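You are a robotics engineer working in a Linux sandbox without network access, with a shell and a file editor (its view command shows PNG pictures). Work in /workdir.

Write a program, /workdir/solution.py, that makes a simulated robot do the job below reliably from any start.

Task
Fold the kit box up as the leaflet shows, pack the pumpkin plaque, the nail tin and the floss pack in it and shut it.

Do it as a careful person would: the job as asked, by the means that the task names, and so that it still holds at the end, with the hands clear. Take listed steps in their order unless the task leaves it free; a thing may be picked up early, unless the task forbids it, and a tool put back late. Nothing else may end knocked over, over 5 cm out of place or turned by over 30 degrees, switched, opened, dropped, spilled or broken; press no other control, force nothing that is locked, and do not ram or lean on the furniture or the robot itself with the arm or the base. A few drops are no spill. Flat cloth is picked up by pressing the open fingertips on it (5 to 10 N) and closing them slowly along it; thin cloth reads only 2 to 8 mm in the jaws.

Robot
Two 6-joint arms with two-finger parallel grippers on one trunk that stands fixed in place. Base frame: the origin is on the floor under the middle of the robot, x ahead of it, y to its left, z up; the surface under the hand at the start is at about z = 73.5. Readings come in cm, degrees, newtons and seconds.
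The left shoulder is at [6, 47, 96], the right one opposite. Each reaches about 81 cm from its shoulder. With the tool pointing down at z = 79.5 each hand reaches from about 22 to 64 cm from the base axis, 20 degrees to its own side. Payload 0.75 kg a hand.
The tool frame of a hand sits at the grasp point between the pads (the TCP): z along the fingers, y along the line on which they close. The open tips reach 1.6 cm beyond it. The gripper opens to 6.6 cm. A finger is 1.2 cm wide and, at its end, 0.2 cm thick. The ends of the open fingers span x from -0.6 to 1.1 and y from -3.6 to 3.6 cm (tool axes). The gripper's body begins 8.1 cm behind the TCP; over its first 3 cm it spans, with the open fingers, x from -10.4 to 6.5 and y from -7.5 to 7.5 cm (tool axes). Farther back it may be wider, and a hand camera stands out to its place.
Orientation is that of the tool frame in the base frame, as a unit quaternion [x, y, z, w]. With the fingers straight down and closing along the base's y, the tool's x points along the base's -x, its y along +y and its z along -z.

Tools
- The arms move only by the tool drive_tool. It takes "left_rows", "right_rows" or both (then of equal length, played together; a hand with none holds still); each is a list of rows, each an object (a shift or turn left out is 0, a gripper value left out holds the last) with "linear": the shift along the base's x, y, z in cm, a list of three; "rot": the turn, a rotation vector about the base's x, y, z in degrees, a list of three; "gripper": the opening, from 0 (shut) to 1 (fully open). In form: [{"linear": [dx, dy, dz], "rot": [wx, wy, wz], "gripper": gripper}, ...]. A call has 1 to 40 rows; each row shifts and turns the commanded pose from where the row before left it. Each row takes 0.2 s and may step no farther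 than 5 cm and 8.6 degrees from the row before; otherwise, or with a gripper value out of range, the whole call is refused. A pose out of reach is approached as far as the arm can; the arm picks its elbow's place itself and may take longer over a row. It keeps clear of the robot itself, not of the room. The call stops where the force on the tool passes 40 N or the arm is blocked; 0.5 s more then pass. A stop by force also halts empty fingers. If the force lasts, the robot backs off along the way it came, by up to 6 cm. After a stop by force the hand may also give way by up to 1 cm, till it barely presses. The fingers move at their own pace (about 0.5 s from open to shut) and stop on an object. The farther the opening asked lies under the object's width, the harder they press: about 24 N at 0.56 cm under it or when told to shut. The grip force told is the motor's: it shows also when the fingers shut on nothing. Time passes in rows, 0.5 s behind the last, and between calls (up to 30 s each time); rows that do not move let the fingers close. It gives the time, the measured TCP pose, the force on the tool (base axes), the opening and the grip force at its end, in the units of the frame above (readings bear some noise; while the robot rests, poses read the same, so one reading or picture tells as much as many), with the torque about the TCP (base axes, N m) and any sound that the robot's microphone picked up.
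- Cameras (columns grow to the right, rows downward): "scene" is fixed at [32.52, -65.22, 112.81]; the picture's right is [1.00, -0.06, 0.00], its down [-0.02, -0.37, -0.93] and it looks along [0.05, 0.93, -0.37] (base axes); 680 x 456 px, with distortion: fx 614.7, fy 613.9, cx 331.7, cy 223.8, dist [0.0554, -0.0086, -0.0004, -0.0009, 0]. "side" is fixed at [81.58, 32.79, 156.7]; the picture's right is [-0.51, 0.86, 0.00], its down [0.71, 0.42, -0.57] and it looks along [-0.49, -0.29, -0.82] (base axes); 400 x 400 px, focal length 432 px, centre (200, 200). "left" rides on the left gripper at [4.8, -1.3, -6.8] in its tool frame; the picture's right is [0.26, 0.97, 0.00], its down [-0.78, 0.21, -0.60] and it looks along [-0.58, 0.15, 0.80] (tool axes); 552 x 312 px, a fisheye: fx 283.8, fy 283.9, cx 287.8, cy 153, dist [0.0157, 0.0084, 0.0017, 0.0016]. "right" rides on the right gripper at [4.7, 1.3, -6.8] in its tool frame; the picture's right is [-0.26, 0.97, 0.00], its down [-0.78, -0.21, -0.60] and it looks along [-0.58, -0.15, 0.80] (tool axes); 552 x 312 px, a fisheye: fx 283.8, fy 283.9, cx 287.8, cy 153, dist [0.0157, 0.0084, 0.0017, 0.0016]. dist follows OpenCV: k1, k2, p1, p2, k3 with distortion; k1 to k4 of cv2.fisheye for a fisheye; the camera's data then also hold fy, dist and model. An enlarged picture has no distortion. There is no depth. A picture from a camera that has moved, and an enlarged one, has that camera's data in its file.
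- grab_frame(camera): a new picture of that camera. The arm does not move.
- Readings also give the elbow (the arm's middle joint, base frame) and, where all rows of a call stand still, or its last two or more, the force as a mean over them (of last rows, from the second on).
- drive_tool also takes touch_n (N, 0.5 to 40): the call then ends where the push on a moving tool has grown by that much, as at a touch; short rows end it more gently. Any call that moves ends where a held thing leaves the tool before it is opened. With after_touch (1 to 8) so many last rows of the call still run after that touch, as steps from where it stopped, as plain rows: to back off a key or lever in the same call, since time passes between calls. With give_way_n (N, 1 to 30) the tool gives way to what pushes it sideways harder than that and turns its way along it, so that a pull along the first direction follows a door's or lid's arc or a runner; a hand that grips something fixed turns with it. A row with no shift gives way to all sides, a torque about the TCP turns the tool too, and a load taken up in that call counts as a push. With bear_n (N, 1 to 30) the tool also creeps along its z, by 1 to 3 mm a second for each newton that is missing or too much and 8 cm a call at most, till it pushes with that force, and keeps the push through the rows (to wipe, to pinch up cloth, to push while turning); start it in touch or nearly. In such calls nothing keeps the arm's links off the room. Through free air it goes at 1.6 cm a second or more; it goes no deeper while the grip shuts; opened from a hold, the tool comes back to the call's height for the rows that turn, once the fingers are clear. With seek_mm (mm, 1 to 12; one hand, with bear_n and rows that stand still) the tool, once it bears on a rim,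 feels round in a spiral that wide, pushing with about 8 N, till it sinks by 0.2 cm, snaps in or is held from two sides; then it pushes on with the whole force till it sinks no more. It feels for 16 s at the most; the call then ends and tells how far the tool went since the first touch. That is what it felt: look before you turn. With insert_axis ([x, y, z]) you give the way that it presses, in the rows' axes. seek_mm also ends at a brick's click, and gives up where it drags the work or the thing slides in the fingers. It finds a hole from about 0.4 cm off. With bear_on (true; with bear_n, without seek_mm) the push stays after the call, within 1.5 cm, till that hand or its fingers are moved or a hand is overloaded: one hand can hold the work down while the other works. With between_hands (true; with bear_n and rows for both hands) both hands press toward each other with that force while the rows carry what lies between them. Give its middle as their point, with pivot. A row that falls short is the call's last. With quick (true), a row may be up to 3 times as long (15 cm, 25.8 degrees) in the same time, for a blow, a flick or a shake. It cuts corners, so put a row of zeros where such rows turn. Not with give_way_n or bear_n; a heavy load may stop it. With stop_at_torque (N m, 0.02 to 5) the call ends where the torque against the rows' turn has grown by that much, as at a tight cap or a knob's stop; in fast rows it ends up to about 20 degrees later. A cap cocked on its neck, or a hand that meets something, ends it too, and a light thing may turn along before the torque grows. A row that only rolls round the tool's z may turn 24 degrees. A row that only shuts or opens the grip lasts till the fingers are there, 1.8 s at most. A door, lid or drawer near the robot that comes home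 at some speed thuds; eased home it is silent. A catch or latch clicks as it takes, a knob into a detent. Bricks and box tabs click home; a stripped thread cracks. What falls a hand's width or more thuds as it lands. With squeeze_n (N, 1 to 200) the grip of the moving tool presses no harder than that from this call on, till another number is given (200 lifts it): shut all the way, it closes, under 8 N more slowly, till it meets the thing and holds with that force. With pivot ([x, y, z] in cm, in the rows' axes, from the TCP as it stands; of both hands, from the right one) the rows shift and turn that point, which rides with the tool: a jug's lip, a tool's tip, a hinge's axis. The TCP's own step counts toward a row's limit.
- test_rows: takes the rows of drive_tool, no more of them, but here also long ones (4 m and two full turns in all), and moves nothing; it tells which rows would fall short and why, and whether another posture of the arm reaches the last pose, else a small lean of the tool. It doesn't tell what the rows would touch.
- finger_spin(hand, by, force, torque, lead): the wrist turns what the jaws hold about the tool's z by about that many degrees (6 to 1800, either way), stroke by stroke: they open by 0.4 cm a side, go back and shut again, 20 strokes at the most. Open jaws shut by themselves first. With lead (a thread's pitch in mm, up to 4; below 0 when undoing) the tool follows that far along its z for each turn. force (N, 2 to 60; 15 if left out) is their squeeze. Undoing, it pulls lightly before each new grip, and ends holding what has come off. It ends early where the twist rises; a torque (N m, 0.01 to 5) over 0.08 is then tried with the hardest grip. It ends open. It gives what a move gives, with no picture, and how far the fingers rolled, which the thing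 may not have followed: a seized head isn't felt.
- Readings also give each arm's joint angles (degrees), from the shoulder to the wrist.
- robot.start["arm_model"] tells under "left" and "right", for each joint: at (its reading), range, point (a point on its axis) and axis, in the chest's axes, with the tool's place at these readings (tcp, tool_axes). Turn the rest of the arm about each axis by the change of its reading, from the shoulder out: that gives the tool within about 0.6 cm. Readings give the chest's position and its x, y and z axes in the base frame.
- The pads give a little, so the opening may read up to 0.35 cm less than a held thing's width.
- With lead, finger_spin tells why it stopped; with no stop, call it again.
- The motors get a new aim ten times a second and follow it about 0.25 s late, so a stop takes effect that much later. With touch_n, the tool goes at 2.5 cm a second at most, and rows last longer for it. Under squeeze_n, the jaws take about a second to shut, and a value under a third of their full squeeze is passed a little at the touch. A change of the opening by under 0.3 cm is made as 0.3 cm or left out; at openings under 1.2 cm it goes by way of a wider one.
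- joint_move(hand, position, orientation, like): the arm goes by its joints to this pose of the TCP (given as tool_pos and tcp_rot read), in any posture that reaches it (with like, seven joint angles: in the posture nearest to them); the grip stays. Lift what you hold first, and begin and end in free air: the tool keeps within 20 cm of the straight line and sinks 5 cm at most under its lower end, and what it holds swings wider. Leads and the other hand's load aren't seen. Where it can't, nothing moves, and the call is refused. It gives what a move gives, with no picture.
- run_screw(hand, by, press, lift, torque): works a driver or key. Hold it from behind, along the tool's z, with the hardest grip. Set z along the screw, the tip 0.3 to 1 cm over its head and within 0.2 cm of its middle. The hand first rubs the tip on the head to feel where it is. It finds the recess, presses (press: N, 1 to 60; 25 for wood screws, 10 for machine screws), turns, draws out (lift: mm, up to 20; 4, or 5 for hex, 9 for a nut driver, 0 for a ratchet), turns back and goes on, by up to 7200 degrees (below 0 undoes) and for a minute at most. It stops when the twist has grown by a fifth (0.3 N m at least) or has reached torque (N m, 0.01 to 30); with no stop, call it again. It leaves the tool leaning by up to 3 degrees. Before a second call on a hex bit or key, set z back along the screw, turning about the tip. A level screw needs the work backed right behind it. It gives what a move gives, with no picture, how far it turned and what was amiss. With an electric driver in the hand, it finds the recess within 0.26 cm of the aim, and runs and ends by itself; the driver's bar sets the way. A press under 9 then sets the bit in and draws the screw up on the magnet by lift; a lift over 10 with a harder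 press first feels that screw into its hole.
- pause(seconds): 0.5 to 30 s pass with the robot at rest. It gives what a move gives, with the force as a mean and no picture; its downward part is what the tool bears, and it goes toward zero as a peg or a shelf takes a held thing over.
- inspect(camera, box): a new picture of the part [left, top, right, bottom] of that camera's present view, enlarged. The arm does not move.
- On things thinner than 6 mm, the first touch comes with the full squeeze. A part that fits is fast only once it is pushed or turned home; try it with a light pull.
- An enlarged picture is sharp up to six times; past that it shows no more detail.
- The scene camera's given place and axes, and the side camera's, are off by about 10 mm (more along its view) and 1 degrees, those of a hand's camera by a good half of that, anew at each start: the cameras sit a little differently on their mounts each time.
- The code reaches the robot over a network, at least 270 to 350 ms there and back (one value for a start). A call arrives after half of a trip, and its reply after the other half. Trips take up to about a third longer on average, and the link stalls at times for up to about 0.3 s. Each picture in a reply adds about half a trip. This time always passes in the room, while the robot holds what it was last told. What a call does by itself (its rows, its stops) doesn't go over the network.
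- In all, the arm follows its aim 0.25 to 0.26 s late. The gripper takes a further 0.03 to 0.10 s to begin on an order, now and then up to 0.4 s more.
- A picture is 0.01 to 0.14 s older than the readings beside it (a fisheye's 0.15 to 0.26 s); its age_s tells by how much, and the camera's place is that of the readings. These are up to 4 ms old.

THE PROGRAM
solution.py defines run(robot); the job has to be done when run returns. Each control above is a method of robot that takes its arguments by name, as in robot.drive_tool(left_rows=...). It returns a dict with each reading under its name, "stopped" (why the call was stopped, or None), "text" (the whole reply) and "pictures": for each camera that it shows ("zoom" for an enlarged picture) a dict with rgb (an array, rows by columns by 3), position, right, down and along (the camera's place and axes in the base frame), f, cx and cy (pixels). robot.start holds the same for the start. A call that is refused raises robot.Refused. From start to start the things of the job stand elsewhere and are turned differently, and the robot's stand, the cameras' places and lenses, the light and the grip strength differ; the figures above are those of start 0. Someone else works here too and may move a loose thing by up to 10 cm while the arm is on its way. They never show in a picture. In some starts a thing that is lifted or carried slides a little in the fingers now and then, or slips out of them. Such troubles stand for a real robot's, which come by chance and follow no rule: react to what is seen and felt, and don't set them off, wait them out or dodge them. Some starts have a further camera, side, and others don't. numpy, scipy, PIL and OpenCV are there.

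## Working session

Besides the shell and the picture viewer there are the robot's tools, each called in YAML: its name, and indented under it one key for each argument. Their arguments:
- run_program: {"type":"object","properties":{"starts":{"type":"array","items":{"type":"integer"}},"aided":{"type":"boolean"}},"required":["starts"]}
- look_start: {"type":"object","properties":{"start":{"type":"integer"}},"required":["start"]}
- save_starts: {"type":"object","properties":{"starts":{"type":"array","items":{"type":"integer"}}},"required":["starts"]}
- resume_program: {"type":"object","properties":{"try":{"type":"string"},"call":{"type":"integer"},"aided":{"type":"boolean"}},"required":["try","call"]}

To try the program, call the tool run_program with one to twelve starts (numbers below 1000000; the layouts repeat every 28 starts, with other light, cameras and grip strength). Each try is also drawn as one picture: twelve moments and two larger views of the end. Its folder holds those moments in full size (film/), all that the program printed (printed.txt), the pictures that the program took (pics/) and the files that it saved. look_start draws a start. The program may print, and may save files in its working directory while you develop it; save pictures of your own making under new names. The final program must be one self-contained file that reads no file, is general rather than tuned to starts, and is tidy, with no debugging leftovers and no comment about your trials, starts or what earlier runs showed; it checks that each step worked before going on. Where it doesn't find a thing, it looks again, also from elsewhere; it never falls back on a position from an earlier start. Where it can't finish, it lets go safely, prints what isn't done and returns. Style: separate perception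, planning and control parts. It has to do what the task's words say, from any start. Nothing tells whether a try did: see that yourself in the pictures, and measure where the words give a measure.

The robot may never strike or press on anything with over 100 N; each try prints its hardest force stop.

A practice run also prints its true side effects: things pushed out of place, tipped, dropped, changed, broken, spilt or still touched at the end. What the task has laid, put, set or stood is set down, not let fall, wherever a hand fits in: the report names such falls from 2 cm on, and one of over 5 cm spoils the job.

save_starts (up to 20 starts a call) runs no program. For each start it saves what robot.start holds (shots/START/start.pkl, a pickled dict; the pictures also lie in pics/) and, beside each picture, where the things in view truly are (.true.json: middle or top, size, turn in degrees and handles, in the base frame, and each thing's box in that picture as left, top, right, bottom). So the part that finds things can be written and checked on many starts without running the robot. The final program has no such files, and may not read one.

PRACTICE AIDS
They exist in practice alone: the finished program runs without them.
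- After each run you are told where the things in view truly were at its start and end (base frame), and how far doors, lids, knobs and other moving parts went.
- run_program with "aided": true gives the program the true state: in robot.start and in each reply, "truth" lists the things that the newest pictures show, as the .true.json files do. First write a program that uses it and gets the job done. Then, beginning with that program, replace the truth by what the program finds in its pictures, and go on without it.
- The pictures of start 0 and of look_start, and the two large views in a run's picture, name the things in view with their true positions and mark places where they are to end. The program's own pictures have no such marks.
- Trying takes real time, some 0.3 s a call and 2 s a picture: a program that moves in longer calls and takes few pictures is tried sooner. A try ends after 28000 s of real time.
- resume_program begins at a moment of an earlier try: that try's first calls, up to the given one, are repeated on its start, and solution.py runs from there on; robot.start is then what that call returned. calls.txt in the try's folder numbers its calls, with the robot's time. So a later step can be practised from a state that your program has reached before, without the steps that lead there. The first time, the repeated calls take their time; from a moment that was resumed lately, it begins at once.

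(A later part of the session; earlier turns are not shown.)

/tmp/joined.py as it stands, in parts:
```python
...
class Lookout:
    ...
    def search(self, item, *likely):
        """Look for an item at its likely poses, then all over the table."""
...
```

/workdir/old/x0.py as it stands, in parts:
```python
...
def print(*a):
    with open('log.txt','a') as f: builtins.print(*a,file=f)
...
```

View /workdir/pics/m.png

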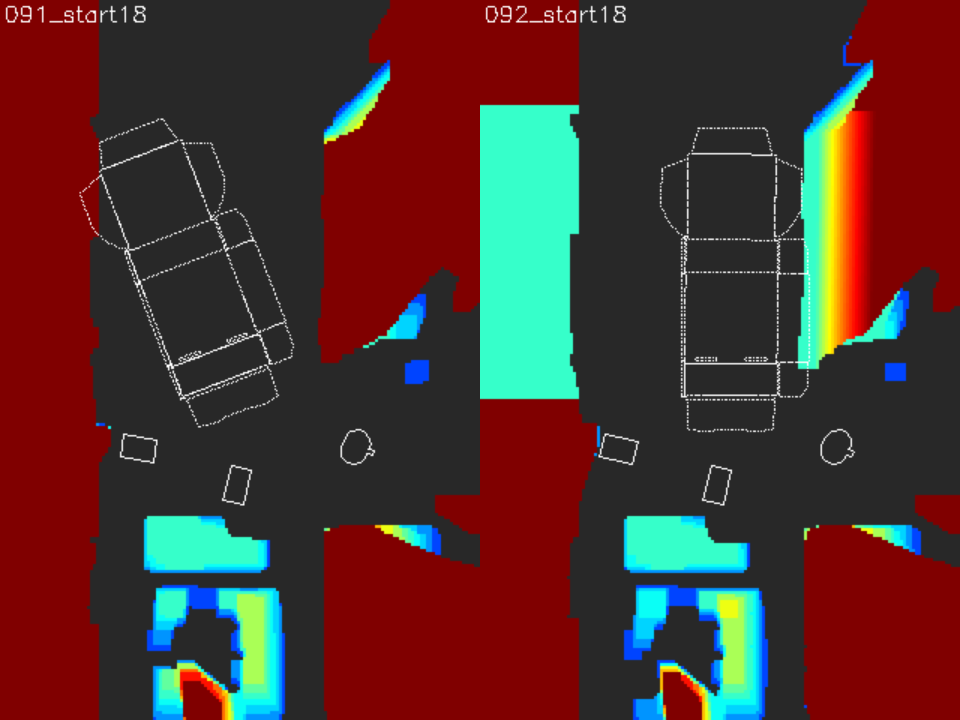

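```bash
cd /workdir && awk '$1>=330' runs/092_start24/log.txt | cut -c1-150 | head -135
```

```text
332 lead7 m1.6 e [0.1 -0.0 -0.0] 0.92/281/99
341 press13 m2.1 rs=82/83 rfe=26/24 ^50 e [-0.1 -0.0 0.1] 0.91/324/18
351 press14 m3.8 rs=82/83 rfe=44/43 ^85 e [-0.1 -0.1 0.3] 0.90/262/21
363 press18 m5.3 rs=69/70 rfe=76/76 ^141 e [-0.0 -0.1 0.3] 0.92/320/4 0.86/634/11 OFF lfe76/69
365 left rs=69/70 rbe=-6/-5 ^-5 e [-0.1 0.0 0.3] 0.86/280/25 OFF lfe76/69
376 press12 m1.2 rs=82/83 rbe=19/18 ^40 e [-0.0 -0.1 -0.1] 0.88/261/2 0.84/466/18 OFF lfe76/69
385 press14 m2.1 rs=82/83 rbe=40/38 ^77 e [-0.2 0.1 0.2] 0.86/262/7 OFF lfe76/69
395 press18 m1.2 rs=68/68 rbe=78/77 ^141 e [-0.1 -0.0 -0.1] 0.94/264/8 OFF lfe76/69
397 left ls=68/67 lfe=68/69 ^69 e [0.0 -0.0 -0.0] 0.89/295/20
407 press20 m4.8 ls=68/67 lfe=90/91 ^166 e [-0.0 0.0 -0.1] 0.88/300/11
409 left rs=67/68 rfe=75/76 ^76 e [0.0 0.0 -0.0] 0.87/270/16
419 press20 m4.6 rs=67/68 rfe=90/91 ^166 e [-0.1 -0.1 -0.3] 0.90/316/11
421 left ls=66/68 ^68 e [-0.1 -0.1 -0.3] 0.84/249/74
429 press5 m1.7 ls=83/83 ^85 e [-0.0 0.1 0.1] 0.88/337/60
431 left rs=67/68 ^68 e [-0.0 0.1 0.2] 0.85/288/48
439 press5 m4.8 rs=82/83 ^87 e [-0.1 0.1 0.0] 0.81/242/26
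439 place [32.1 18.7 40.2] -> [33.6 24.7 0.2] -3.9 -> 1.3 1.3 items 3
446 lead8 m3.6 e [-0.1 0.0 -0.6] 0.93/345/99
449 right e [-0.1 0.1 -0.5] 0.83/276/99
452 left e [0.1 -0.0 -0.7] 0.88/343/99
452 TRACE front top inner m1.3
454    l [-0.1 8.2 1.6] F 1 0 2 | 0 0 29  | [0.0 -0.0 0.0]
455    l [-0.1 8.1 0.4] F -2 3 10 | 0 0 29  | [0.0 -0.0 0.0]
456    l [-0.1 8.1 0.4] F -1 -0 21 | 0 0 29  | [0.0 -0.0 0.0]
458    r [0.2 -12.0 1.7] F -1 -2 1 | 0 0 29  | [0.0 -0.0 -1.0]
459    r [0.1 -0.8 7.1] F -4 -9 3 | 52 10 60  | [0.9 1.6 3.0]
460    r [-0.3 -8.9 10.9] F 0 0 -2 | 23 1 32  | [0.9 1.6 3.0]
461    l [0.0 7.9 7.3] F -0 1 -3 | 23 1 32  | [0.6 1.1 3.0]
464 left fr=6/23 in=57/32 ^60 e [0.1 -0.2 -0.5] 0.83/290/34
464 place [34.2 25.5 3.7] -> [34.2 23.5 3.7] -0.9 -> 0.9 0.9 items 3
472 lead4 m4.9 e [-0.0 -0.0 -0.7] 0.84/322/99 OFF fr6/23 in57/32
472 place [34.0 23.7 3.5] -> [34.0 23.7 3.5] 1.0 -> 1.0 1.0 items 3
475 right e [-0.1 0.1 -0.5] 0.78/245/99 OFF fr6/23 in57/32
478 left e [0.0 0.0 -0.7] 0.84/333/99 OFF fr6/23 in57/32
478 TRACE front top inner m1.1
480    l [-0.2 8.2 1.5] F 1 -0 2 | 23 1 32  | [0.0 0.0 -0.0]
481    l [-0.2 8.1 0.5] F -1 1 9 | 23 1 32  | [0.1 -0.1 -0.0]
482    l [-0.1 8.1 0.4] F -2 -1 23 | 23 1 32  | [0.1 -0.1 -0.0]
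484    r [0.0 -10.9 1.9] F -3 -3 1 | 23 1 32  | [0.1 -0.0 -0.0]
485    r [-0.4 -0.7 6.9] F -5 -8 1 | 80 3 35  | [0.1 -0.0 -0.0]
486    r [-0.3 -8.9 10.9] F 1 2 -2 | 38 1 32  | [0.1 -0.0 -0.0]
487    l [0.1 7.9 7.3] F -1 -0 -2 | 38 1 32  | [0.1 -0.1 -0.0]
490 left fr=35/38 in=34/32 ^35 e [0.1 -0.1 -0.6] 0.86/303/17
493 right e [-0.0 0.2 -0.4] 0.85/263/99
496 left e [0.1 0.1 -0.6] 0.89/342/99
496 TRACE front top inner left side right side left front ear right front ear m1.3
498    l [0.2 8.0 1.9] F 1 0 1 | 38 1 32 83 82 91 91  | [0.0 0.0 -0.0]
499    l [-0.0 8.0 0.4] F 1 -0 10 | 38 1 32 83 82 91 91  | [0.0 0.0 -0.0]
500    l [-0.0 8.0 0.4] F 4 -3 18 | 38 1 32 83 82 91 91  | [0.0 0.0 -0.0]
502    r [0.0 -8.3 3.9] F -3 -3 2 | 38 1 32 83 82 91 91  | [0.0 0.0 -0.0]
503    r [-0.8 2.5 5.7] F 3 2 18 | 90 13 85 83 82 91 91  | [0.0 0.1 -0.0]
504    l [0.1 5.1 7.6] F -2 1 1 | 91 13 85 83 82 91 91  | [0.0 0.1 -0.0]
505    l [-0.1 4.6 4.9] F -1 0 3 | 90 13 95 83 82 91 91  | [0.0 0.1 -0.0]
506    r [-0.8 2.5 5.6] F 3 1 16 | 90 13 95 83 82 91 91  | [0.0 0.0 -0.0]
507    l [-0.2 4.3 3.9] F -3 3 5 | 90 13 107 83 82 91 90  | [0.0 0.0 -0.0]
508    r [-0.8 2.5 5.6] F 4 1 17 | 90 13 108 83 82 90 90  | [0.0 0.0 -0.0]
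509    l [-0.1 3.6 3.0] F -7 14 14 | 89 21 111 84 83 89 89  | [0.1 -0.0 -1.0]
510    r [-0.8 2.4 5.6] F 4 3 18 | 89 26 111 84 84 90 90  | [0.1 -0.0 -1.0]
511    l [-0.2 2.9 2.4] F -4 14 12 | 89 32 112 85 85 89 89  | [0.1 -0.2 -1.0]
512    r [-0.8 2.4 5.5] F 2 -1 18 | 89 37 112 86 86 90 90  | [0.1 -0.2 -1.0]
513    l [-0.2 2.3 1.9] F -2 13 6 | 89 42 114 86 86 90 90  | [0.1 -0.3 -1.0]
514    r [-0.8 2.4 5.4] F 2 0 17 | 89 49 113 87 87 90 90  | [0.1 -0.3 -1.0]
515    l [-0.6 1.3 1.9] F -2 7 2 | 90 55 116 88 88 90 90  | [0.1 -0.4 -1.0]
516    r [-0.8 2.4 5.3] F 2 1 19 | 90 68 110 88 88 90 90  | [0.1 -0.4 -1.0]
517    l [-0.7 0.8 1.8] F -3 9 2 | 90 70 109 88 88 90 90  | [0.1 -0.4 -1.0]
518    r [-0.8 2.4 5.2] F 2 1 26 | 90 70 109 88 88 90 90  | [0.1 -0.5 -1.0]
519    l [-0.6 0.8 1.8] F -2 9 2 | 90 70 109 88 88 90 90  | [0.1 -0.5 -1.0]
520    r [-0.9 2.4 5.2] F 3 0 30 | 90 70 109 88 88 90 90  | [0.1 -0.5 -1.0]
521    l [-0.6 0.7 1.8] F -2 16 1 | 90 70 109 88 88 90 90  | [0.1 -0.5 -1.0]
522    r [-0.9 2.4 5.2] F 1 -2 29 | 90 70 109 88 88 90 90  | [0.0 -0.6 -1.0]
523    l [-0.2 4.1 2.9] F 3 -1 -3 | 90 70 109 88 88 90 90  | [0.0 -0.6 -1.0]
524    l [-0.1 6.9 9.3] F -1 0 -2 | 90 70 108 88 88 90 90  | [0.0 -0.6 -1.0]
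525    r [-0.0 0.2 10.6] F -4 -8 1 | 52 40 68 83 84 87 87  | [0.0 -0.6 -1.0]
530 left fr=52/52 in=111/68 ^116 e [-0.0 0.1 0.1] 0.80/291/5 0.75/536/29 OFF to0/40
532 left ls=81/83 ^88 e [-0.0 0.0 0.1] 0.75/272/61 OFF in111/68
536 left ls=81/83 lfe=93/87 ^91 e [0.0 -0.1 -0.0] 0.87/263/3 0.85/513/8 OFF to0/40 in111/68
538 left ls=82/83 lbe=75/74 ^74 e [0.1 0.0 0.2] 0.82/320/8 OFF to0/40 in111/68 lfe93/87
540 left rs=84/84 ^88 e [0.1 0.0 0.1] 0.81/329/76 OFF to0/40 in111/68 lfe93/87
546 left rs=82/84 rfe=93/87 ^91 e [0.0 -0.0 0.1] 0.75/259/3 0.84/587/4 0.81/829/5 OFF to0/40 in111/68 lfe93/87
548 left rs=82/84 rbe=77/76 ^76 e [-0.0 0.1 0.2] 0.86/316/11 OFF to0/40 in111/68 lfe93/87
551 right e [-0.1 0.2 0.2] 0.75/214/99 OFF to0/40 in111/68 lfe93/87
554 left e [-0.0 0.1 0.0] 0.78/301/99 OFF to0/40 in111/68 lfe93/87
554 TRACE front top inner left side right side left front ear right front ear m1.6
556    l [-0.1 7.9 1.9] F -0 -1 1 | 52 40 68 83 84 87 87  | [0.0 0.0 -0.0]
557    l [-0.1 8.1 0.4] F -0 -1 9 | 52 40 68 83 83 87 87  | [0.0 0.0 -0.0]
558    l [-0.1 8.1 0.4] F -1 1 20 | 52 40 68 83 83 87 87  | [0.0 0.0 -0.0]
560    r [-0.0 -4.8 2.4] F -2 -4 1 | 52 40 68 83 83 87 87  | [0.0 0.0 -0.0]
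561    r [0.2 1.4 5.6] F -7 -22 25 | 91 53 41 83 84 98 100  | [0.2 0.5 1.0]
562    l [-0.0 5.1 7.5] F -2 1 1 | 91 55 40 84 84 98 100  | [0.3 0.8 -0.0]
563    l [0.0 4.6 5.1] F -3 1 6 | 91 48 59 84 84 97 98  | [0.3 0.8 -0.0]
564    r [0.2 1.7 5.6] F -2 -10 21 | 91 49 61 84 85 96 97  | [0.3 0.8 -0.0]
565    l [-0.1 4.1 3.8] F -1 2 4 | 91 52 75 85 85 94 94  | [0.3 0.8 -0.0]
566    r [0.2 1.8 5.6] F -0 -7 16 | 91 54 74 85 85 94 94  | [0.3 0.8 -0.0]
567    l [-0.1 3.4 3.0] F -4 10 11 | 91 54 93 86 86 92 92  | [0.3 0.8 -0.0]
568    r [0.2 1.8 5.6] F 1 -5 17 | 90 58 95 87 87 92 92  | [0.3 0.8 -0.0]
569    l [-0.1 2.7 2.2] F -2 7 3 | 90 65 102 88 88 91 91  | [0.3 0.8 -0.0]
570    r [0.2 1.8 5.4] F 1 -6 19 | 90 71 103 88 88 90 90  | [0.3 0.8 -0.0]
571    l [-0.3 2.3 1.8] F -3 12 4 | 90 71 103 88 88 90 90  | [0.3 0.8 -0.0]
572    r [0.2 1.8 5.5] F -3 -10 19 | 90 70 103 88 88 90 90  | [0.3 0.8 -0.0]
573    l [0.0 2.4 1.6] F -3 16 4 | 90 70 104 88 88 91 91  | [0.3 0.8 -0.0]
574    r [0.2 1.9 5.4] F -1 -9 20 | 90 69 105 88 88 91 91  | [0.3 0.8 -0.0]
575    l [0.2 2.3 1.4] F -1 20 4 | 91 69 105 88 88 91 91  | [0.3 0.8 -0.0]
576    r [0.2 1.8 5.4] F -1 -10 26 | 90 69 105 88 88 91 91  | [0.3 0.8 -0.0]
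577    l [0.4 2.3 1.4] F -3 22 5 | 90 69 106 88 88 91 91  | [0.3 0.8 -0.0]
578    r [0.2 1.8 5.4] F 0 -9 28 | 90 69 106 88 88 91 91  | [0.3 0.8 -0.0]
579    l [0.5 2.2 1.4] F -1 26 3 | 90 69 106 88 88 91 91  | [0.3 0.8 -0.0]
580    r [0.2 1.8 5.4] F -1 -13 30 | 91 69 107 88 88 91 91  | [0.3 0.8 -0.0]
581    l [-0.0 4.1 2.9] F 2 -1 -2 | 90 69 107 88 88 91 91  | [0.3 0.8 -0.0]
582    l [0.1 6.8 9.4] F -0 -1 -4 | 90 69 107 88 88 91 91  | [0.3 0.8 -0.0]
583    r [0.0 0.1 10.6] F -4 -6 -1 | 52 41 68 83 84 88 89  | [0.3 1.0 -0.0]
588 left fr=54/52 in=110/68 ^116 e [-0.1 -0.1 0.2] 0.78/277/4 0.78/540/30 OFF to0/41
590 left ls=81/83 ^88 e [-0.1 -0.1 0.3] 0.80/308/54 OFF in110/68
594 left ls=81/83 lfe=93/88 ^98 e [0.0 -0.2 0.1] 0.84/242/3 0.83/455/7 OFF to0/41 in110/68
596 left ls=82/83 lbe=75/74 ^74 e [0.0 -0.1 0.4] 0.84/319/9 OFF to0/41 in110/68
598 left rs=84/84 ^88 e [0.1 -0.1 0.3] 0.81/310/77 OFF to0/41 in110/68
604 left rs=82/84 rfe=93/89 ^100 e [-0.0 -0.1 0.2] 0.76/264/4 0.85/590/5 0.83/843/5 OFF to0/41 in110/68
606 left rs=82/84 rbe=78/76 ^76 e [-0.1 -0.1 0.0] 0.78/264/10 OFF to0/41 in110/68
609 right e [-0.2 0.1 0.3] 0.75/218/99 OFF to0/41 in110/68
612 left e [-0.1 -0.0 0.2] 0.78/286/99 OFF to0/41 in110/68
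612 TRACE front top inner left side right side left front ear right front ear m1.1
614    l [0.1 7.8 1.9] F 1 -1 1 | 52 41 68 83 84 88 89  | [0.0 0.0 -0.0]
615    l [-0.1 8.1 0.5] F 2 -2 5 | 52 41 68 83 83 88 89  | [0.0 0.0 -0.0]
616    l [-0.1 8.1 0.4] F 3 -3 20 | 52 41 68 83 83 88 89  | [-0.1 0.0 -0.0]
618    r [0.1 -4.9 2.5] F -3 -4 2 | 52 41 68 83 83 88 89  | [-0.1 0.0 -0.0]
619    r [0.4 1.4 5.6] F -6 -21 24 | 92 58 28 83 83 102 102  | [0.1 0.7 1.0]
620    l [0.1 5.1 7.7] F -2 1 1 | 92 58 30 84 84 102 103  | [0.1 1.0 1.0]
621    l [0.1 4.6 5.1] F -4 3 10 | 91 38 71 84 84 98 99  | [0.2 1.1 1.0]
622    r [0.3 1.6 5.7] F -2 -10 20 | 91 42 70 85 85 98 98  | [0.2 1.2 1.0]
623    l [-0.2 4.2 3.8] F -1 3 4 | 90 60 72 86 86 93 93  | [0.2 1.2 1.0]
624    r [0.3 1.7 5.6] F 2 -3 14 | 91 60 72 86 86 94 94  | [0.2 1.2 1.0]
625    l [-0.1 3.5 2.8] F -2 9 6 | 90 62 94 87 87 92 92  | [0.2 1.2 1.0]
626    r [0.3 1.7 5.5] F 3 -4 19 | 90 68 96 88 88 91 91  | [0.2 1.2 1.0]
627    l [-0.2 2.9 2.1] F -2 11 4 | 90 73 98 88 88 90 90  | [0.2 1.2 1.0]
628    r [0.3 1.7 5.5] F -0 -10 19 | 90 73 98 88 88 90 90  | [0.2 1.2 1.0]
629    l [0.2 2.9 1.7] F -3 17 5 | 90 73 99 88 88 90 90  | [0.2 1.2 1.0]
```

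```bash
cd /workdir && cat src/f_strokes2.py
```

```text
# ---------------------------------------------------------------- two-handed strokes
# The left hand works from the lid's end of the box, the right one from its front.
def fingertip(flip, lean, y, z, ahead=0, down=0):
    """The shut right hand's end, y behind the front hinge, pushing toward the lid and down."""
    return Step(frame(downward(90 - 90 * flip, lean, 90), (0, y - 7.65, z)), 0, np.array([0, ahead, -down]))


def fork(lean, y, z, ahead=0, down=0):
    """Likewise the open left hand, with its fingers side by side and its camera under them."""
    return Step(frame(downward(-90, lean, 90), (0, y - 7.65, z)), OPEN, np.array([0, ahead, -down]))


def pinning():
    """The left hand holds the base down."""
    return Stroke('pin', [fork(22, 8, ABOVE), fork(22, 8, 1.8)], [fork(22, 8, 0.4, 0, 22)], [fork(22, 8, 0.4), fork(22, 8, 4)])


def creasing_front(angles, flip):
    """The right hand gets under the inner wall as far as its root, and swings the front wall up once."""
    edge = -6 - 5 * cos(angles['inner'] - 12)
    entry = [fingertip(flip, -33, edge - 1.2, z) for z in (ABOVE, 1.8)]
    work = [fingertip(flip, -33, *state) for state in ((edge - 1, 0.5), (-8, 0.5, 1), (-6.5, 0.55, 1.5))]
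    work += [fingertip(flip, -33, *6.6 * ray(angle), *2 * ray(angle + 100) * (1, -1)) for angle in range(16, 83, 11)]
    return Stroke('front', entry, work, [fingertip(flip, -33, -8.5, 6), fingertip(flip, -33, -9, 11)])


def on_front(front, top, inner, along):
    """Where a fingertip touches the front wall from outside, so far up it and on over its top and the inner wall."""
    ways, parts = np.cumsum([front, top, inner]), np.clip(along - np.array([0, 5.31, 5.99]), 0, (5.31, 0.68, 5))
    return ray(ways) @ parts + 0.35 * ray(ways[parts > 0][-1] - 90)


def on_ridge(flip, z, down, ahead=4):
    """The back of the right hand's fingers lies across the top of the front wall."""
    return fingertip(flip, -60, 2.0, z, ahead, down)


def raising_front(angles, flip):
    """The right hand raises the front wall, rolls the inner wall over and presses on the ridge between them."""
    top, inner = angles['top'], angles['inner'] + 5
    along = 4.4 if top + inner > 75 else 8.2
    work = [fingertip(flip, -48, *on_front(front, top, inner, along), ahead)
            for front, ahead in np.linspace((angles['front'] - 14, 0), (89, 2), 6)]
    if along < 5:
        work += [fingertip(flip, *state) for state in ((-52, -0.4, 5.6, 2), (-57, 0.3, 6.3, 2, 2), (-60, 1.2, 6.2, 3, 6))]
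    else:
        work += [fingertip(flip, lean, *on_front(89, top, angle, along), 2.5, 3)
                 for lean, angle in np.linspace((-48, inner), (-58, 90 - top), 4)[1:]]
    work += [on_ridge(flip, 6.0, 9, 3), on_ridge(flip, 5.8, 18)]
    entry = [Step(shifted(work[0].pose, shift), 0) for shift in ((0, -2, 5), (0, -1.2, 0))]
    back = [on_ridge(flip, 5.7, 0, 0), fingertip(flip, -60, 2, 8), fingertip(flip, -35, 0, 10.5)]
    return Stroke('front', entry, work, back, tool=flip)


def pushing_inner_wall():
    """The left hand comes over the rolled inner wall and pushes it home."""
    entry = [fork(22, 8, 4), fork(36, 8, 8), fork(40, 5, 7.7)]
    work = [fork(40, *state) for state in ((4.6, 4.8, 0, 2), (4.25, 3.7, -2, 4), (3.3, 2.7, -4, 4), (2.6, 2.2, -5, 3),
                                           (2.05, 1.95, -6, 3), (1.6, 1.8, -6, 3), (1.25, 1.7, -6, 2), (1.1, 1.7, -8, 2),
                                           (1.0, 1.7, -11, 2))]
    return Stroke('front', entry, work, [fork(40, 1.8, 1.7), fork(40, 4.2, 2.7), fork(32, 7, 9)])


def face_grasp(name, angles, flip, tilt):
    """The hand's pose with a standing panel between its fingers, tilted about the line on which they close."""
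    axes = turn(Z, tilt) @ turn(Y, -90) @ downward(-90 * flip)
    return panel_frames(angles)[name] @ PANELS[name].frame @ frame(axes, (2.1 - PANELS[name].depth) * X)


def leading(poses):
    """Takes a panel by its faces at the first pose, and lets go of it at the last."""
    entry = [Step(poses[0] @ frame(origin=-depth * Z), 3.2) for depth in (6, 3, 0)]
    back = [Step(poses[-1] @ frame(origin=-depth * Z), 3.2) for depth in (0, 0, 0, 7)]
    return Stroke('lead', entry, [Step(pose, 0) for pose in poses], back)


def hauling(poses):
    """Leads the box along, a little off the table so that it does not drag."""
    return leading(poses[:1] + [shifted(pose, 0.3 * Z) for pose in poses] + poses[-1:])


def sliding(poses):
    """Presses on the base at the first pose, and lifts off at the last."""
    work = [Step(poses[0], OPEN, -14 * Z)] + [
        Step(after, OPEN, 14 * (0.3 * unit((after - before)[:3, 3]) - Z)) for before, after in zip(poses, poses[1:])]
    entry = [Step(shifted(poses[0], height * Z), OPEN) for height in (ABOVE, HOVER)]
    return Stroke('slide', entry, work, [Step(shifted(poses[-1], height * Z), OPEN) for height in (0, ABOVE)])


def lifting_lid(wing, angles, flip, tilt):
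    """The left hand takes a wing by its faces and swings the lid up with it, which creases the back wall.

    A lid that is bent backward is straightened on the way.
    """
    first, lid = (angles['back'], angles['lid']), angles['lid']
    top, last = (92, max(lid, -0.4 * lid)), (55, max(lid, 0))
    poses = [face_grasp(wing, {**angles, 'back': back, 'lid': lid}, flip, tilt * np.sign(PANELS[wing].hinge[0]))
             for back, lid in np.r_[np.linspace(first, top, 19), np.linspace(top, last, 9)[1:]]]
    return leading(poses).swinging('back', angles, 92)


def lid_finger(flip, lean, place, push):
    """The left hand, with one finger's end at this place (y, z); the other one backs the wall up."""
    opening = np.clip((place[1] - 1.5) / sin(lean), 1.5, 6.4)
    axes, at = downward(90 - 90 * flip, lean, 90), -opening / 2 * flip * Y
    return Step(frame(axes, np.r_[0, place] - axes @ at), opening, np.r_[0, push], at)


def behind_lid(flip, back, lid, radius, lean, force=0):
    outward = ray(270 - back - lid)
    gap = 0.25 + max(0, (14.25 - radius) * np.tan(np.radians(114 - back - lid - lean)))
    place = (7.65, 0) + 5.3 * ray(180 - back) + radius * ray(180 - back - lid) + gap * outward
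    return lid_finger(flip, lean, place, -force * (outward if back + lid < 140 else ray(90)))


def upon_lid(flip, lid, force):
    return lid_finger(flip, 39, (3.0, 5.3 + (4.65 * cos(lid) + 0.25) / sin(lid)), (0, -force))


def upon_flap(flip, lid, flap, force=0):
    _, y, z = apply(panel_frames({**FLAT, 'back': 90, 'lid': lid, 'flap': flap})['flap'], (0, 30, -0.35))
    return fingertip(flip, -55, y + 7.65, z, *(force * ray(lid + flap)))


LOWERING = np.array([61, 63, 65, 65, 67, 69, 71, 71, 73, 75, 77, 77])
LidSteps = namedtuple('LidSteps', 'before lowering after')


def lowering_lid(back, lid, flip):
    """The left hand pushes the lid over from these angles and lowers it."""
    states = [(40, 0, 11, 48), (60, 0, 10, 45), (80, 2, 8, 45), (90, 14, 6, 42, 3), (90, 35, 5.6, 40, 2),
              (90, 50, 5.6, 39, 2), (90, 58, 5.6, 39, 3)]
    lid = min(lid, 50)
    states = [(back - 5, lid, np.interp(back + lid, (45, 100), (11, 6)), 48)] + [
        (state[0], max(state[1], lid), *state[2:]) for state in states if state[0] > min(back, 85)]
    before = [behind_lid(flip, *state) for state in states] + [upon_lid(flip, 59, 3)]
    steps = LidSteps(before, [upon_lid(flip, angle + 2, 6) for angle in LOWERING], [upon_lid(flip, 84, 6)])
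    entry = [Step(shifted(before[0].pose @ frame(origin=-depth * Z), rise * Z), before[0].opening)
             for depth, rise in ((5.5, 7), (5.5, 0), (0, 0))]
    back = [upon_lid(flip, 84, 0), Step(shifted(steps.after[0].pose, 6 * Z))]
    return Stroke('lid', entry, before + steps.after, back, tool=steps)


def guiding_flap(flap, flip):
    """The right hand holds the box by its ridge, then leads the flap in behind it, and presses the lid flush."""
    def tips(*states):
        return [fingertip(flip, *state) for state in states]

    before = tips((-50, 2, 5.4), (-50, 1.0, 5.9), (-55, -1.2, 6.5), (-55, -3, 8.8))
    before += [upon_flap(flip, 59, min(flap, 80) + gain) for gain in (-20, 0)]
    before += [upon_flap(flip, 59, angle, 5) for angle in (85, 100, 114)]
    lowering = [upon_flap(flip, lid, np.interp(lid, (71, 77), (114, 106)), 5) for lid in LOWERING]
    after = tips((-55, 0, 6.6), (-55, -1, 8), (-50, 1.6, 9), (-50, 1.7, 7), (-50, 1.7, 5.5, 0, 5), (-50, 1.7, 5.3, 0, 12))
    hold = tips((-50, 1.8, 6.3), (-50, 2.0, 5.4, 0, 6), (-50, 2.0, 5.1, 1, 20))
    return Stroke('lid', tips((-50, 0.5, 9)), hold, tips((-50, 1.7, 5.6), (-50, 1.0, 7.5), (-40, -6, 12)),
                  tool=LidSteps(before, lowering, after))


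# ---------------------------------------------------------------- grasps of an item
Grasp = namedtuple('Grasp', 'pose width')
Haul = namedtuple('Haul', 'margin side grasp goal')


def grasps(item, yaws, leans):
    """The hand's poses in the item's frame; it leans only about the line on which it closes."""
    found = []
    for yaw in yaws:
        reach = item.top @ downward(yaw)[:, 1]
        middle = np.mean([item.top[np.abs(reach - end) < 0.1].mean(0) for end in (reach.min(), reach.max())], 0)
        found += [Grasp(frame(downward(yaw) @ turn(Y, lean), middle + (0.45 + 0.5 * abs(sin(lean)) - ITEM_HEIGHT) * Z),
                        np.ptp(reach)) for lean in leans if np.ptp(reach) < OPEN - 0.7]
    return found


def setting_down(item):
    """Strokes, one for each way round, that stand for putting the item in its slot."""
    steps = [Step(item.slot @ grasp.pose, grasp.width + 0.8) for grasp in grasps(item, (0, 180), [0])]
    return [Stroke('pack', [step._replace(pose=shifted(step.pose, ABOVE * Z))], [step], []) for step in steps]


def toppling(pose, way):
    """The hand, which holds an item on its edge, takes it higher up, tilts it past its balance and draws back."""
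    closing = way * pose[:3, 1]
    foot = np.r_[pose[:2, 3], TABLE] + closing * ITEM_HEIGHT / 2
    poses = [about(foot, np.cross(Z, closing), angle) @ shifted(pose, 1.2 * Z) for angle in (0, 14, 28, 42)]
    entry = [Step(pose, ITEM_HEIGHT + 1)] * 3 + [Step(poses[0], ITEM_HEIGHT + 1)]
    back = [Step(poses[-1] @ frame(origin=-depth * Z), ITEM_HEIGHT + 1) for depth in (0, 0, 0, 6)]
    return Stroke('topple', entry, [Step(pose, 0) for pose in poses[:1] * 5 + poses], back)


def room_inside(item, pose):
    """How far the item, at this pose in the box frame, keeps from where the lid's wings and flap come down."""
    corners = apply(pose, item.top)[:, :2]
    return min((corners - (-6.6, -6.2)).min(), ((6.6, 6.9) - corners).min())
```

```bash
cd /workdir && cat > /tmp/f.py <<'E'
import glob,re,sys
for f in sorted(glob.glob('runs/09[0-2]_*/log.txt')):
    L=open(f).read().split('\n'); 
    for i,l in enumerate(L):
        if 'TRACE front top inner left' in l:
            out=[]; j=i+1
            while j<len(L) and re.match(r'\d+    [lr] ',L[j]): j+=1
            rows=L[i+5:j]
            r0=re.search(r'\[(.*?)\] F (.*?) \| (\S+) (\S+) (\S+)',rows[0]); s=f"r[{r0[1]}] {r0[4]}/{r0[5]} :"
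            for r in rows[8:]:
                m=re.search(r' ([lr]) \[(\S+) (\S+) (\S+)\] F (\S+) (\S+) (\S+) \| (\S+) (\S+) (\S+)',r)
                if m[1]=='l' and float(m[4])>2.6 and len(s)>60: break
                s+=f" y{m[3]}({m[6]}){m[9]}/{m[10]}" if m[1]=='l' else f">{m[9]}/{m[10]}"
            print(f.split('/')[1][:3],f.split('/')[1][9:],s); break
E
python3 /tmp/f.py
```

```text
090 0 r[-1.0 1.7 3.8] 2/62 : y1.0(2)2/64>2/64 y0.7(4)2/64>2/64 y0.6(7)2/64>2/65 y0.6(10)2/65>2/65 y0.6(12)2/65>2/65 y0.5(16)2/65>2/65 y4.1(-2)2/65
090 1 r[-1.2 2.6 5.7] 12/86 : y3.0(13)34/113>38/112 y2.3(12)43/114>51/113 y1.0(5)60/118
090 12 r[-0.8 2.3 5.9] 12/92 : y2.4(7)16/136>18/135 y2.0(9)28/132>31/131 y1.4(8)39/128>61/118
090 15 r[-0.7 2.7 5.7] 14/83 : y2.6(11)28/126>30/125 y2.0(9)38/125>46/123 y1.3(9)54/122>60/120 y0.9(10)76/104
090 2 r[-0.7 2.4 5.8] 12/89 : y2.8(8)24/125>28/124 y2.2(7)32/125>36/124 y1.3(7)45/124>53/122 y0.7(6)59/121
090 4 r[-0.7 2.5 5.8] 13/85 : y2.8(15)35/113>41/112 y2.0(10)46/114>53/113 y0.8(5)68/112
090 5 r[-0.9 2.5 5.7] 14/83 : y2.9(11)33/114>36/113 y2.4(10)40/115>45/115 y1.4(7)51/117>58/117
090 6 r[-0.8 2.7 5.6] 13/84 : y2.7(12)30/120>32/119 y2.0(9)38/122>45/122 y1.3(7)51/122>58/120 y0.9(11)62/117
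090 7 r[-0.9 2.4 5.6] 12/92 : y2.6(7)17/134>18/133 y2.0(9)28/131>32/130 y1.5(7)38/128>46/125 y0.8(6)58/121
090 8 r[-0.9 2.7 5.7] 12/91 : y2.5(7)22/131>25/130 y2.0(8)34/128>37/126 y1.3(8)47/124>62/117 y0.8(9)75/105
090 9 r[-0.5 2.3 5.7] 13/86 : y2.8(12)34/112>38/112 y2.2(11)44/114>51/113 y1.1(6)58/117>68/112
091 10 r[-1.0 2.6 5.6] 12/88 : y2.6(10)28/121>31/121 y1.8(10)37/124>46/123 y1.0(6)53/122>58/120 y0.7(8)61/118
091 11 r[-1.1 2.5 5.6] 12/92 : y2.5(7)14/134>15/134 y2.0(9)27/131>30/130 y1.6(8)35/129>43/126 y0.5(6)59/120
091 13 r[-15.5 3.7 10.2] 0/22 :
091 14 r[-1.2 2.5 5.8] 13/87 : y2.6(11)33/118>38/117 y1.7(8)45/121>54/121 y1.0(6)59/120>65/115
091 16 r[-0.9 2.6 5.8] 12/85 : y2.9(13)32/113>37/112 y2.2(11)41/114>48/114 y1.1(7)55/117>67/113
091 17 r[-1.1 2.8 5.8] 12/85 : y2.8(13)32/114>37/113 y2.2(10)42/115>49/114 y1.0(6)56/117>77/103
091 18 r[-0.9 2.6 5.6] 12/91 : y2.5(9)19/130>22/130 y2.0(9)31/128>35/127 y1.1(9)46/125>68/112
091 19 r[-1.0 2.6 5.6] 13/85 : y2.9(14)29/115>33/114 y2.4(11)37/116>41/115 y1.4(9)48/119>58/119 y0.6(7)65/115
091 20 r[-0.7 2.6 5.7] 13/84 : y2.8(13)34/114>38/113 y2.2(10)43/115>51/115 y0.9(6)60/119
091 21 r[-0.8 2.4 5.8] 12/87 : y2.7(11)32/115>37/114 y2.0(11)42/116>50/117 y0.7(7)60/120>71/109
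091 22 r[-1.1 2.6 5.8] 14/84 : y2.8(14)33/113>38/112 y2.1(11)44/114>53/113 y0.8(7)65/115
091 23 r[-0.6 2.5 5.9] 12/87 : y2.9(12)31/115>35/114 y2.2(11)41/116>48/115 y1.0(6)56/118>63/117
092 0 r[-0.9 2.5 5.8] 13/85 : y2.8(11)33/114>38/113 y2.1(10)43/115>52/115 y0.7(6)65/115
092 13 r[-0.7 2.3 5.6] 12/86 : y2.8(13)30/115>34/115 y2.2(12)39/116>44/116 y1.3(7)50/118>58/118 y0.7(7)66/114
092 15 r[-0.7 2.7 5.7] 14/83 : y2.6(13)28/120>32/119 y1.8(11)37/122>44/122 y1.1(7)50/123>56/120 y0.7(10)61/119
092 20 r[-1.2 2.6 5.6] 12/91 : y2.6(7)22/129>24/128 y1.8(8)36/127>44/124 y1.2(5)51/123>62/118 y0.8(7)66/113
092 24 r[-0.8 2.5 5.7] 13/85 : y2.9(14)32/112>37/112 y2.3(13)42/114>49/113 y1.3(7)55/116>68/110 y0.8(9)70/109>70/109 y0.8(9)70/109>70/109 y0.7(16)70/109>70/109
092 25 r[-0.6 2.3 5.6] 12/91 : y2.3(6)13/137>13/137 y1.9(9)26/133>28/132 y1.6(10)34/131>39/129 y0.5(8)60/119
092 26 r[-0.8 2.5 5.6] 12/94 : y2.4(5)12/138>12/138 y2.0(9)24/134>27/133 y1.6(10)33/131>35/130 y0.9(8)47/126
092 27 r[-0.4 2.4 5.7] 13/84 : y2.7(11)31/119>35/119 y1.9(9)41/122>50/122 y1.0(6)57/121>64/116
092 3 r[-0.9 2.6 5.9] 13/84 : y2.8(11)32/113>36/112 y2.2(10)41/114>48/114 y1.0(6)56/117
092 6 r[-0.8 2.5 5.6] 12/85 : y2.8(13)31/116>35/115 y2.2(11)40/116>48/118 y1.1(7)54/120>60/119 y0.8(8)68/112
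092 8 r[-0.8 2.6 5.7] 13/85 : y2.7(11)33/116>37/114 y2.0(10)43/116>51/118 y0.9(6)60/120>79/102
```

```bash
cd /workdir && for s in 26 3; do grep -A24 "TRACE front top inner left" runs/092_start$s/log.txt | tail -13 | cut -c1-110; done; grep -n "def true_angles" -A8 tools/dev.py; cat src/h_ctrl.py
```

```text
481    r [-0.9 2.5 5.5] F 4 0 18 | 87 10 128 89 89 89 89  | [0.0 0.0 -0.0]
482    l [-0.3 2.4 2.3] F -1 5 3 | 90 12 138 90 90 90 90  | [-0.0 -0.1 -0.0]
483    r [-0.9 2.5 5.5] F 0 -3 19 | 90 12 138 90 90 90 90  | [-0.1 -0.1 -0.0]
484    l [-0.3 2.0 1.9] F -3 9 3 | 90 24 134 90 90 90 90  | [-0.0 -0.2 -0.0]
485    r [-0.9 2.5 5.4] F -1 -4 18 | 90 27 133 90 90 90 90  | [-0.0 -0.2 -0.0]
486    l [-0.4 1.6 1.8] F -3 10 2 | 91 33 131 90 90 90 90  | [-0.0 -0.2 -0.0]
487    r [-0.9 2.5 5.4] F 1 -4 20 | 91 35 130 90 90 90 90  | [-0.0 -0.2 -0.0]
488    l [-0.4 0.9 1.9] F -2 8 4 | 91 47 126 90 90 90 90  | [-0.0 -0.3 -0.0]
489 SOUND click, click
489    r [-0.9 2.3 4.9] F 1 -4 23 | 90 82 99 90 90 90 90  | [-0.0 -0.4 -0.0]
490    l [-0.7 0.4 2.0] F -0 7 4 | 90 82 99 90 90 90 90  | [-0.0 -0.4 -0.0]
491    l [-0.0 4.2 2.8] F 2 -2 -3 | 90 82 97 90 90 90 90  | [-0.0 -0.4 -0.0]
492    r [-0.9 2.3 4.9] F -3 -5 27 | 90 84 97 90 90 90 90  | [-0.0 -0.4 -0.0]
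480    r [-0.9 2.4 5.7] F 2 0 14 | 89 27 111 84 84 90 90  | [0.2 -0.2 0.0]
481    l [-0.1 2.8 2.3] F -4 11 8 | 89 32 113 85 85 90 90  | [0.2 -0.4 0.0]
482    r [-0.9 2.4 5.6] F 2 -1 18 | 89 36 112 86 86 90 90  | [0.2 -0.4 0.0]
483    l [-0.1 2.2 1.9] F -1 10 5 | 89 41 114 86 86 90 90  | [0.2 -0.4 0.0]
484    r [-0.9 2.4 5.5] F 0 -2 19 | 89 48 114 87 87 90 90  | [0.2 -0.5 0.0]
485    l [-0.7 1.0 1.8] F -1 6 3 | 90 56 117 88 88 90 90  | [0.2 -0.5 0.0]
486 SOUND click, click
486    r [-0.9 2.4 5.3] F 2 -0 19 | 90 81 100 89 89 90 90  | [0.2 -0.5 0.0]
487    l [-0.8 0.6 1.7] F -3 8 2 | 90 81 100 89 89 90 90  | [0.2 -0.6 0.0]
488    l [0.0 4.0 2.7] F 2 -1 -2 | 90 81 98 89 89 90 90  | [0.2 -0.6 0.0]
489    r [-1.0 2.3 5.2] F -0 -1 26 | 90 82 97 89 89 90 90  | [0.2 -0.6 0.0]
490    l [-0.0 6.7 9.1] F -1 0 -2 | 90 85 94 89 89 90 90  | [0.1 -0.6 0.0]
491    r [-0.0 0.2 10.7] F -5 -7 0 | 90 86 94 89 89 90 90  | [0.1 -0.8 0.0]
8:def true_angles(age=1): return {TRUE_NAMES.get(k[8:], k[8:]): t['now'] for k, t in DEV['truth'].items() if 'now' in t and t['n'] >= DEV['n'] - age}
9-def true_place(name='kit box'):
10-    t = DEV['truth'].get(name); return np.r_[t['centre'][:2], t['yaw']] if t else np.full(3, np.nan)
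11-def short(h): return ''.join(w[0] for w in h.split()) if ' ' in h else h[:2]
12-def fmt(x):
13-    if isinstance(x, (float, np.floating)): return f'{x:.1f}'
14-    if isinstance(x, np.ndarray): return '[' + ' '.join(f'{v:.1f}' for v in x.ravel()) + ']'
15-    return x
16-def note(*a):


# ================================================================ control
class Trouble(Exception):
    """A step did not go as planned."""


class Link:
    """The robot, with its newest readings and the number of clicks heard."""

    def __init__(self, robot):
        self.robot, self.readings, self.clicks = robot, robot.start, 0

    def call(self, tool, **arguments):
        try:
            self.readings = getattr(self.robot, tool)(**arguments)
        except self.robot.Refused as refusal:
            raise Trouble(f'{tool} was refused: {refusal}') from None
        self.clicks += self.readings['text'].count('click')
        return self.readings

    def drive(self, ways, carrying=False, **options):
        """Drive each arm through its way, a row for each step; gives the number of rows that were done."""
        reply = self.call('drive_tool', **{arm.side + '_rows': list(map(arm.row, way)) for arm, way in ways.items()},
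                          **options)
        stop = reply['stopped'] or next((reply[key] for key in reply if 'out of reach' in key), None)
        if not stop:
            return max(map(len, ways.values()))
        for arm in ways:
            arm.restart(arm.told_pose())
        let_go = re.search(r'row (\d+).*held thing', str(stop))
        if let_go and not carrying:
            return max(int(let_go[1]) - 1, 1)
        raise Trouble(f'a move fell short: {stop}')


class Arm:
    """Drives one hand to true poses, making up for calibration, sag, friction and the joints' softness.

    Steps are given in the frame 'base'.
    """
    STIFFNESS = np.array([0.75, 5, 4, 1, 2, 0.5])
    FRICTION = np.array([0.02, 0.75, 0.38, 0.1, 0.2, 0.1])

    def __init__(self, link, side):
        self.link, self.side, self.base, self.squeeze = link, side, np.eye(4), 200
        self.view = View(link.robot.start['pictures'][side])
        self.calibration = Calibration(side, inv(self.told_pose()) @ self.view.told)
        self.restart(self.told_pose())

    def reading(self, name):
        return np.array(self.link.readings[f'{self.side}_{name}'], float)

    def told_pose(self):
        return frame(Rotation.from_quat(self.reading('tcp_rot')).as_matrix(), self.reading('tool_pos')) @ ENDS

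    def pose(self):
        return self.calibration.hand(joint_angles(self.side, self.told_pose()))

    def aim(self):
        return self.calibration.hand(self.q)

    def lag(self, step):
        """How far the hand is from a step's place, in the axes of base."""
        return (step.pose - inv(self.base) @ self.pose())[:3, 3]

    def opening(self):
        return float(self.reading('grip_width'))

    def force(self):
        """The force that the world exerts on the hand."""
        return self.reading('mean force' if f'{self.side}_mean force' in self.link.readings else 'ft_force')

    def torque_about(self, point):
        """The world's torque on the hand (N m, in the axes of base) about a point given in the hand's frame."""
        lever = self.told_pose()[:3, :3] @ (-ENDS[:3, 3] - point) / 100
        return (self.reading('ft_torque') + np.cross(lever, self.reading('ft_force'))) @ self.base[:3, :3]

    def look(self, margin=5):
        picture = self.link.robot.grab_frame(camera=self.side)['pictures'][self.side]
        self.view = self.calibration.place_camera(View(picture, self.opening()), margin)
        self.view.balance()
        return self.view

    def restart(self, sent):
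        """Go on from where the hand is, with this as the pose that the motors were last given."""
        self.sent, self.q = sent, joint_angles(self.side, self.told_pose())
        self.drag, self.strain, self.push, self.excess = np.zeros(6), np.zeros(6), np.zeros(3), 0.0

    def command(self, q):
        friction = self.FRICTION * self.drag * np.interp(norm(self.push), (0, 10), (1, 0.45))
        q = q - sag(q, 1.22, 0.42) - (0, 0, 0, 0, 0.08, 0) + friction + self.strain
        return links(self.side, within_ranges(self.side, q))[2]

    def resync(self):
        """In free air: give the motors an absolute pose, so that their aim is known exactly."""
        self.restart(self.sent)
        tcp = self.command(self.q) @ inv(ENDS)
        self.link.call('joint_move', hand=self.side, position=tcp[:3, 3].tolist(),
                       orientation=Rotation.from_matrix(tcp[:3, :3]).as_quat().tolist(),
                       like=self.reading('joint angles').tolist())
        self.sent = tcp @ ENDS

    def trim(self):
        """In free air: take what is left of the tracking error into the next rows."""
        self.sent, self.excess = self.command(joint_angles(self.side, self.told_pose())), 0.0

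    def row(self, step):
        q, push = self.calibration.readings(self.base @ step.pose), self.base[:3, :3] @ step.push
        axes, points, hand = links(self.side, q)
        strain = np.sum(axes * np.cross(apply(hand, step.at) - points, push), 1) / 100 / self.STIFFNESS
        self.drag = np.clip(self.drag + (q - self.q + 0.3 * (strain - self.strain)) / 0.06, -1, 1)
        self.q, self.strain, self.push = q, strain, push
        before, after = self.sent @ inv(ENDS), self.command(q) @ inv(ENDS)
        shift, swing = (after - before)[:3, 3], rotvec(after[:3, :3] @ before[:3, :3].T)
        share = 1 / max(norm(shift) / 4.9, norm(swing) / 8.5, 1)
        self.sent = frame(turn(swing, share) @ before[:3, :3], before[:3, 3] + share * shift) @ ENDS
        row = {'linear': (share * shift).tolist(), 'rot': (share * swing).tolist()}
        return row if step.opening is None else {**row, 'gripper': float(np.clip(step.opening / OPEN, 0, 1))}

    def move(self, *steps, speed=2.5, spin=6.0, rest=0, squeeze=None, **options):
        """Go straight through the steps (speed in cm and spin in degrees a row), then rest for so many rows."""
        way, start, push = [], inv(self.base) @ self.aim(), self.push @ self.base[:3, :3]
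        for step in steps:
            swing = rotvec(step.pose[:3, :3] @ start[:3, :3].T)
            first, last = apply(start, step.at), apply(step.pose, step.at)
            joints = np.ptp(self.calibration.readings(self.base @ np.array([start, step.pose])), axis=0).max()
            count = int(np.ceil(max(norm(last - first) / speed, norm(swing) / spin, min(joints, 90) / (1.5 * spin),
                                    norm(step.push - push) / 8, 0.5) - 0.01))
            for part in np.arange(1, count + 1) / count:
                axes = turn(swing, part) @ start[:3, :3]
                pose = frame(axes, first + part * (last - first) - axes @ step.at)
                way.append(step._replace(pose=pose, push=push + part * (step.push - push)))
            start, push = step.pose, step.push
        way += way[-1:] * rest
        if squeeze not in (None, self.squeeze):
            self.squeeze = options['squeeze_n'] = squeeze
        while way:
            way = way[self.link.drive({self: way[:40]}, **options):]

    def bear(self, *steps, **options):
        """Move while pressing down; what the force then reads beyond the push is eased in later steps."""
        self.move(*[step._replace(push=step.push + self.excess * Z) for step in steps], **options)
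        self.excess = np.clip(self.excess + 0.6 * (self.force() + steps[-1].push)[2], -7, 7)

    def follow(self, route, opening, **options):
        """Go along a route in free air; the fingers take the opening once the hand has risen."""
        self.base = np.eye(4)
        risen = min(np.argmax(lowest_point(np.array(route)) > TABLE + 6), len(route) - 2)
        self.move(*[Step(pose, opening if n > risen else None) for n, pose in enumerate(route)],
                  speed=3.2, spin=7, rest=1, **options)
```

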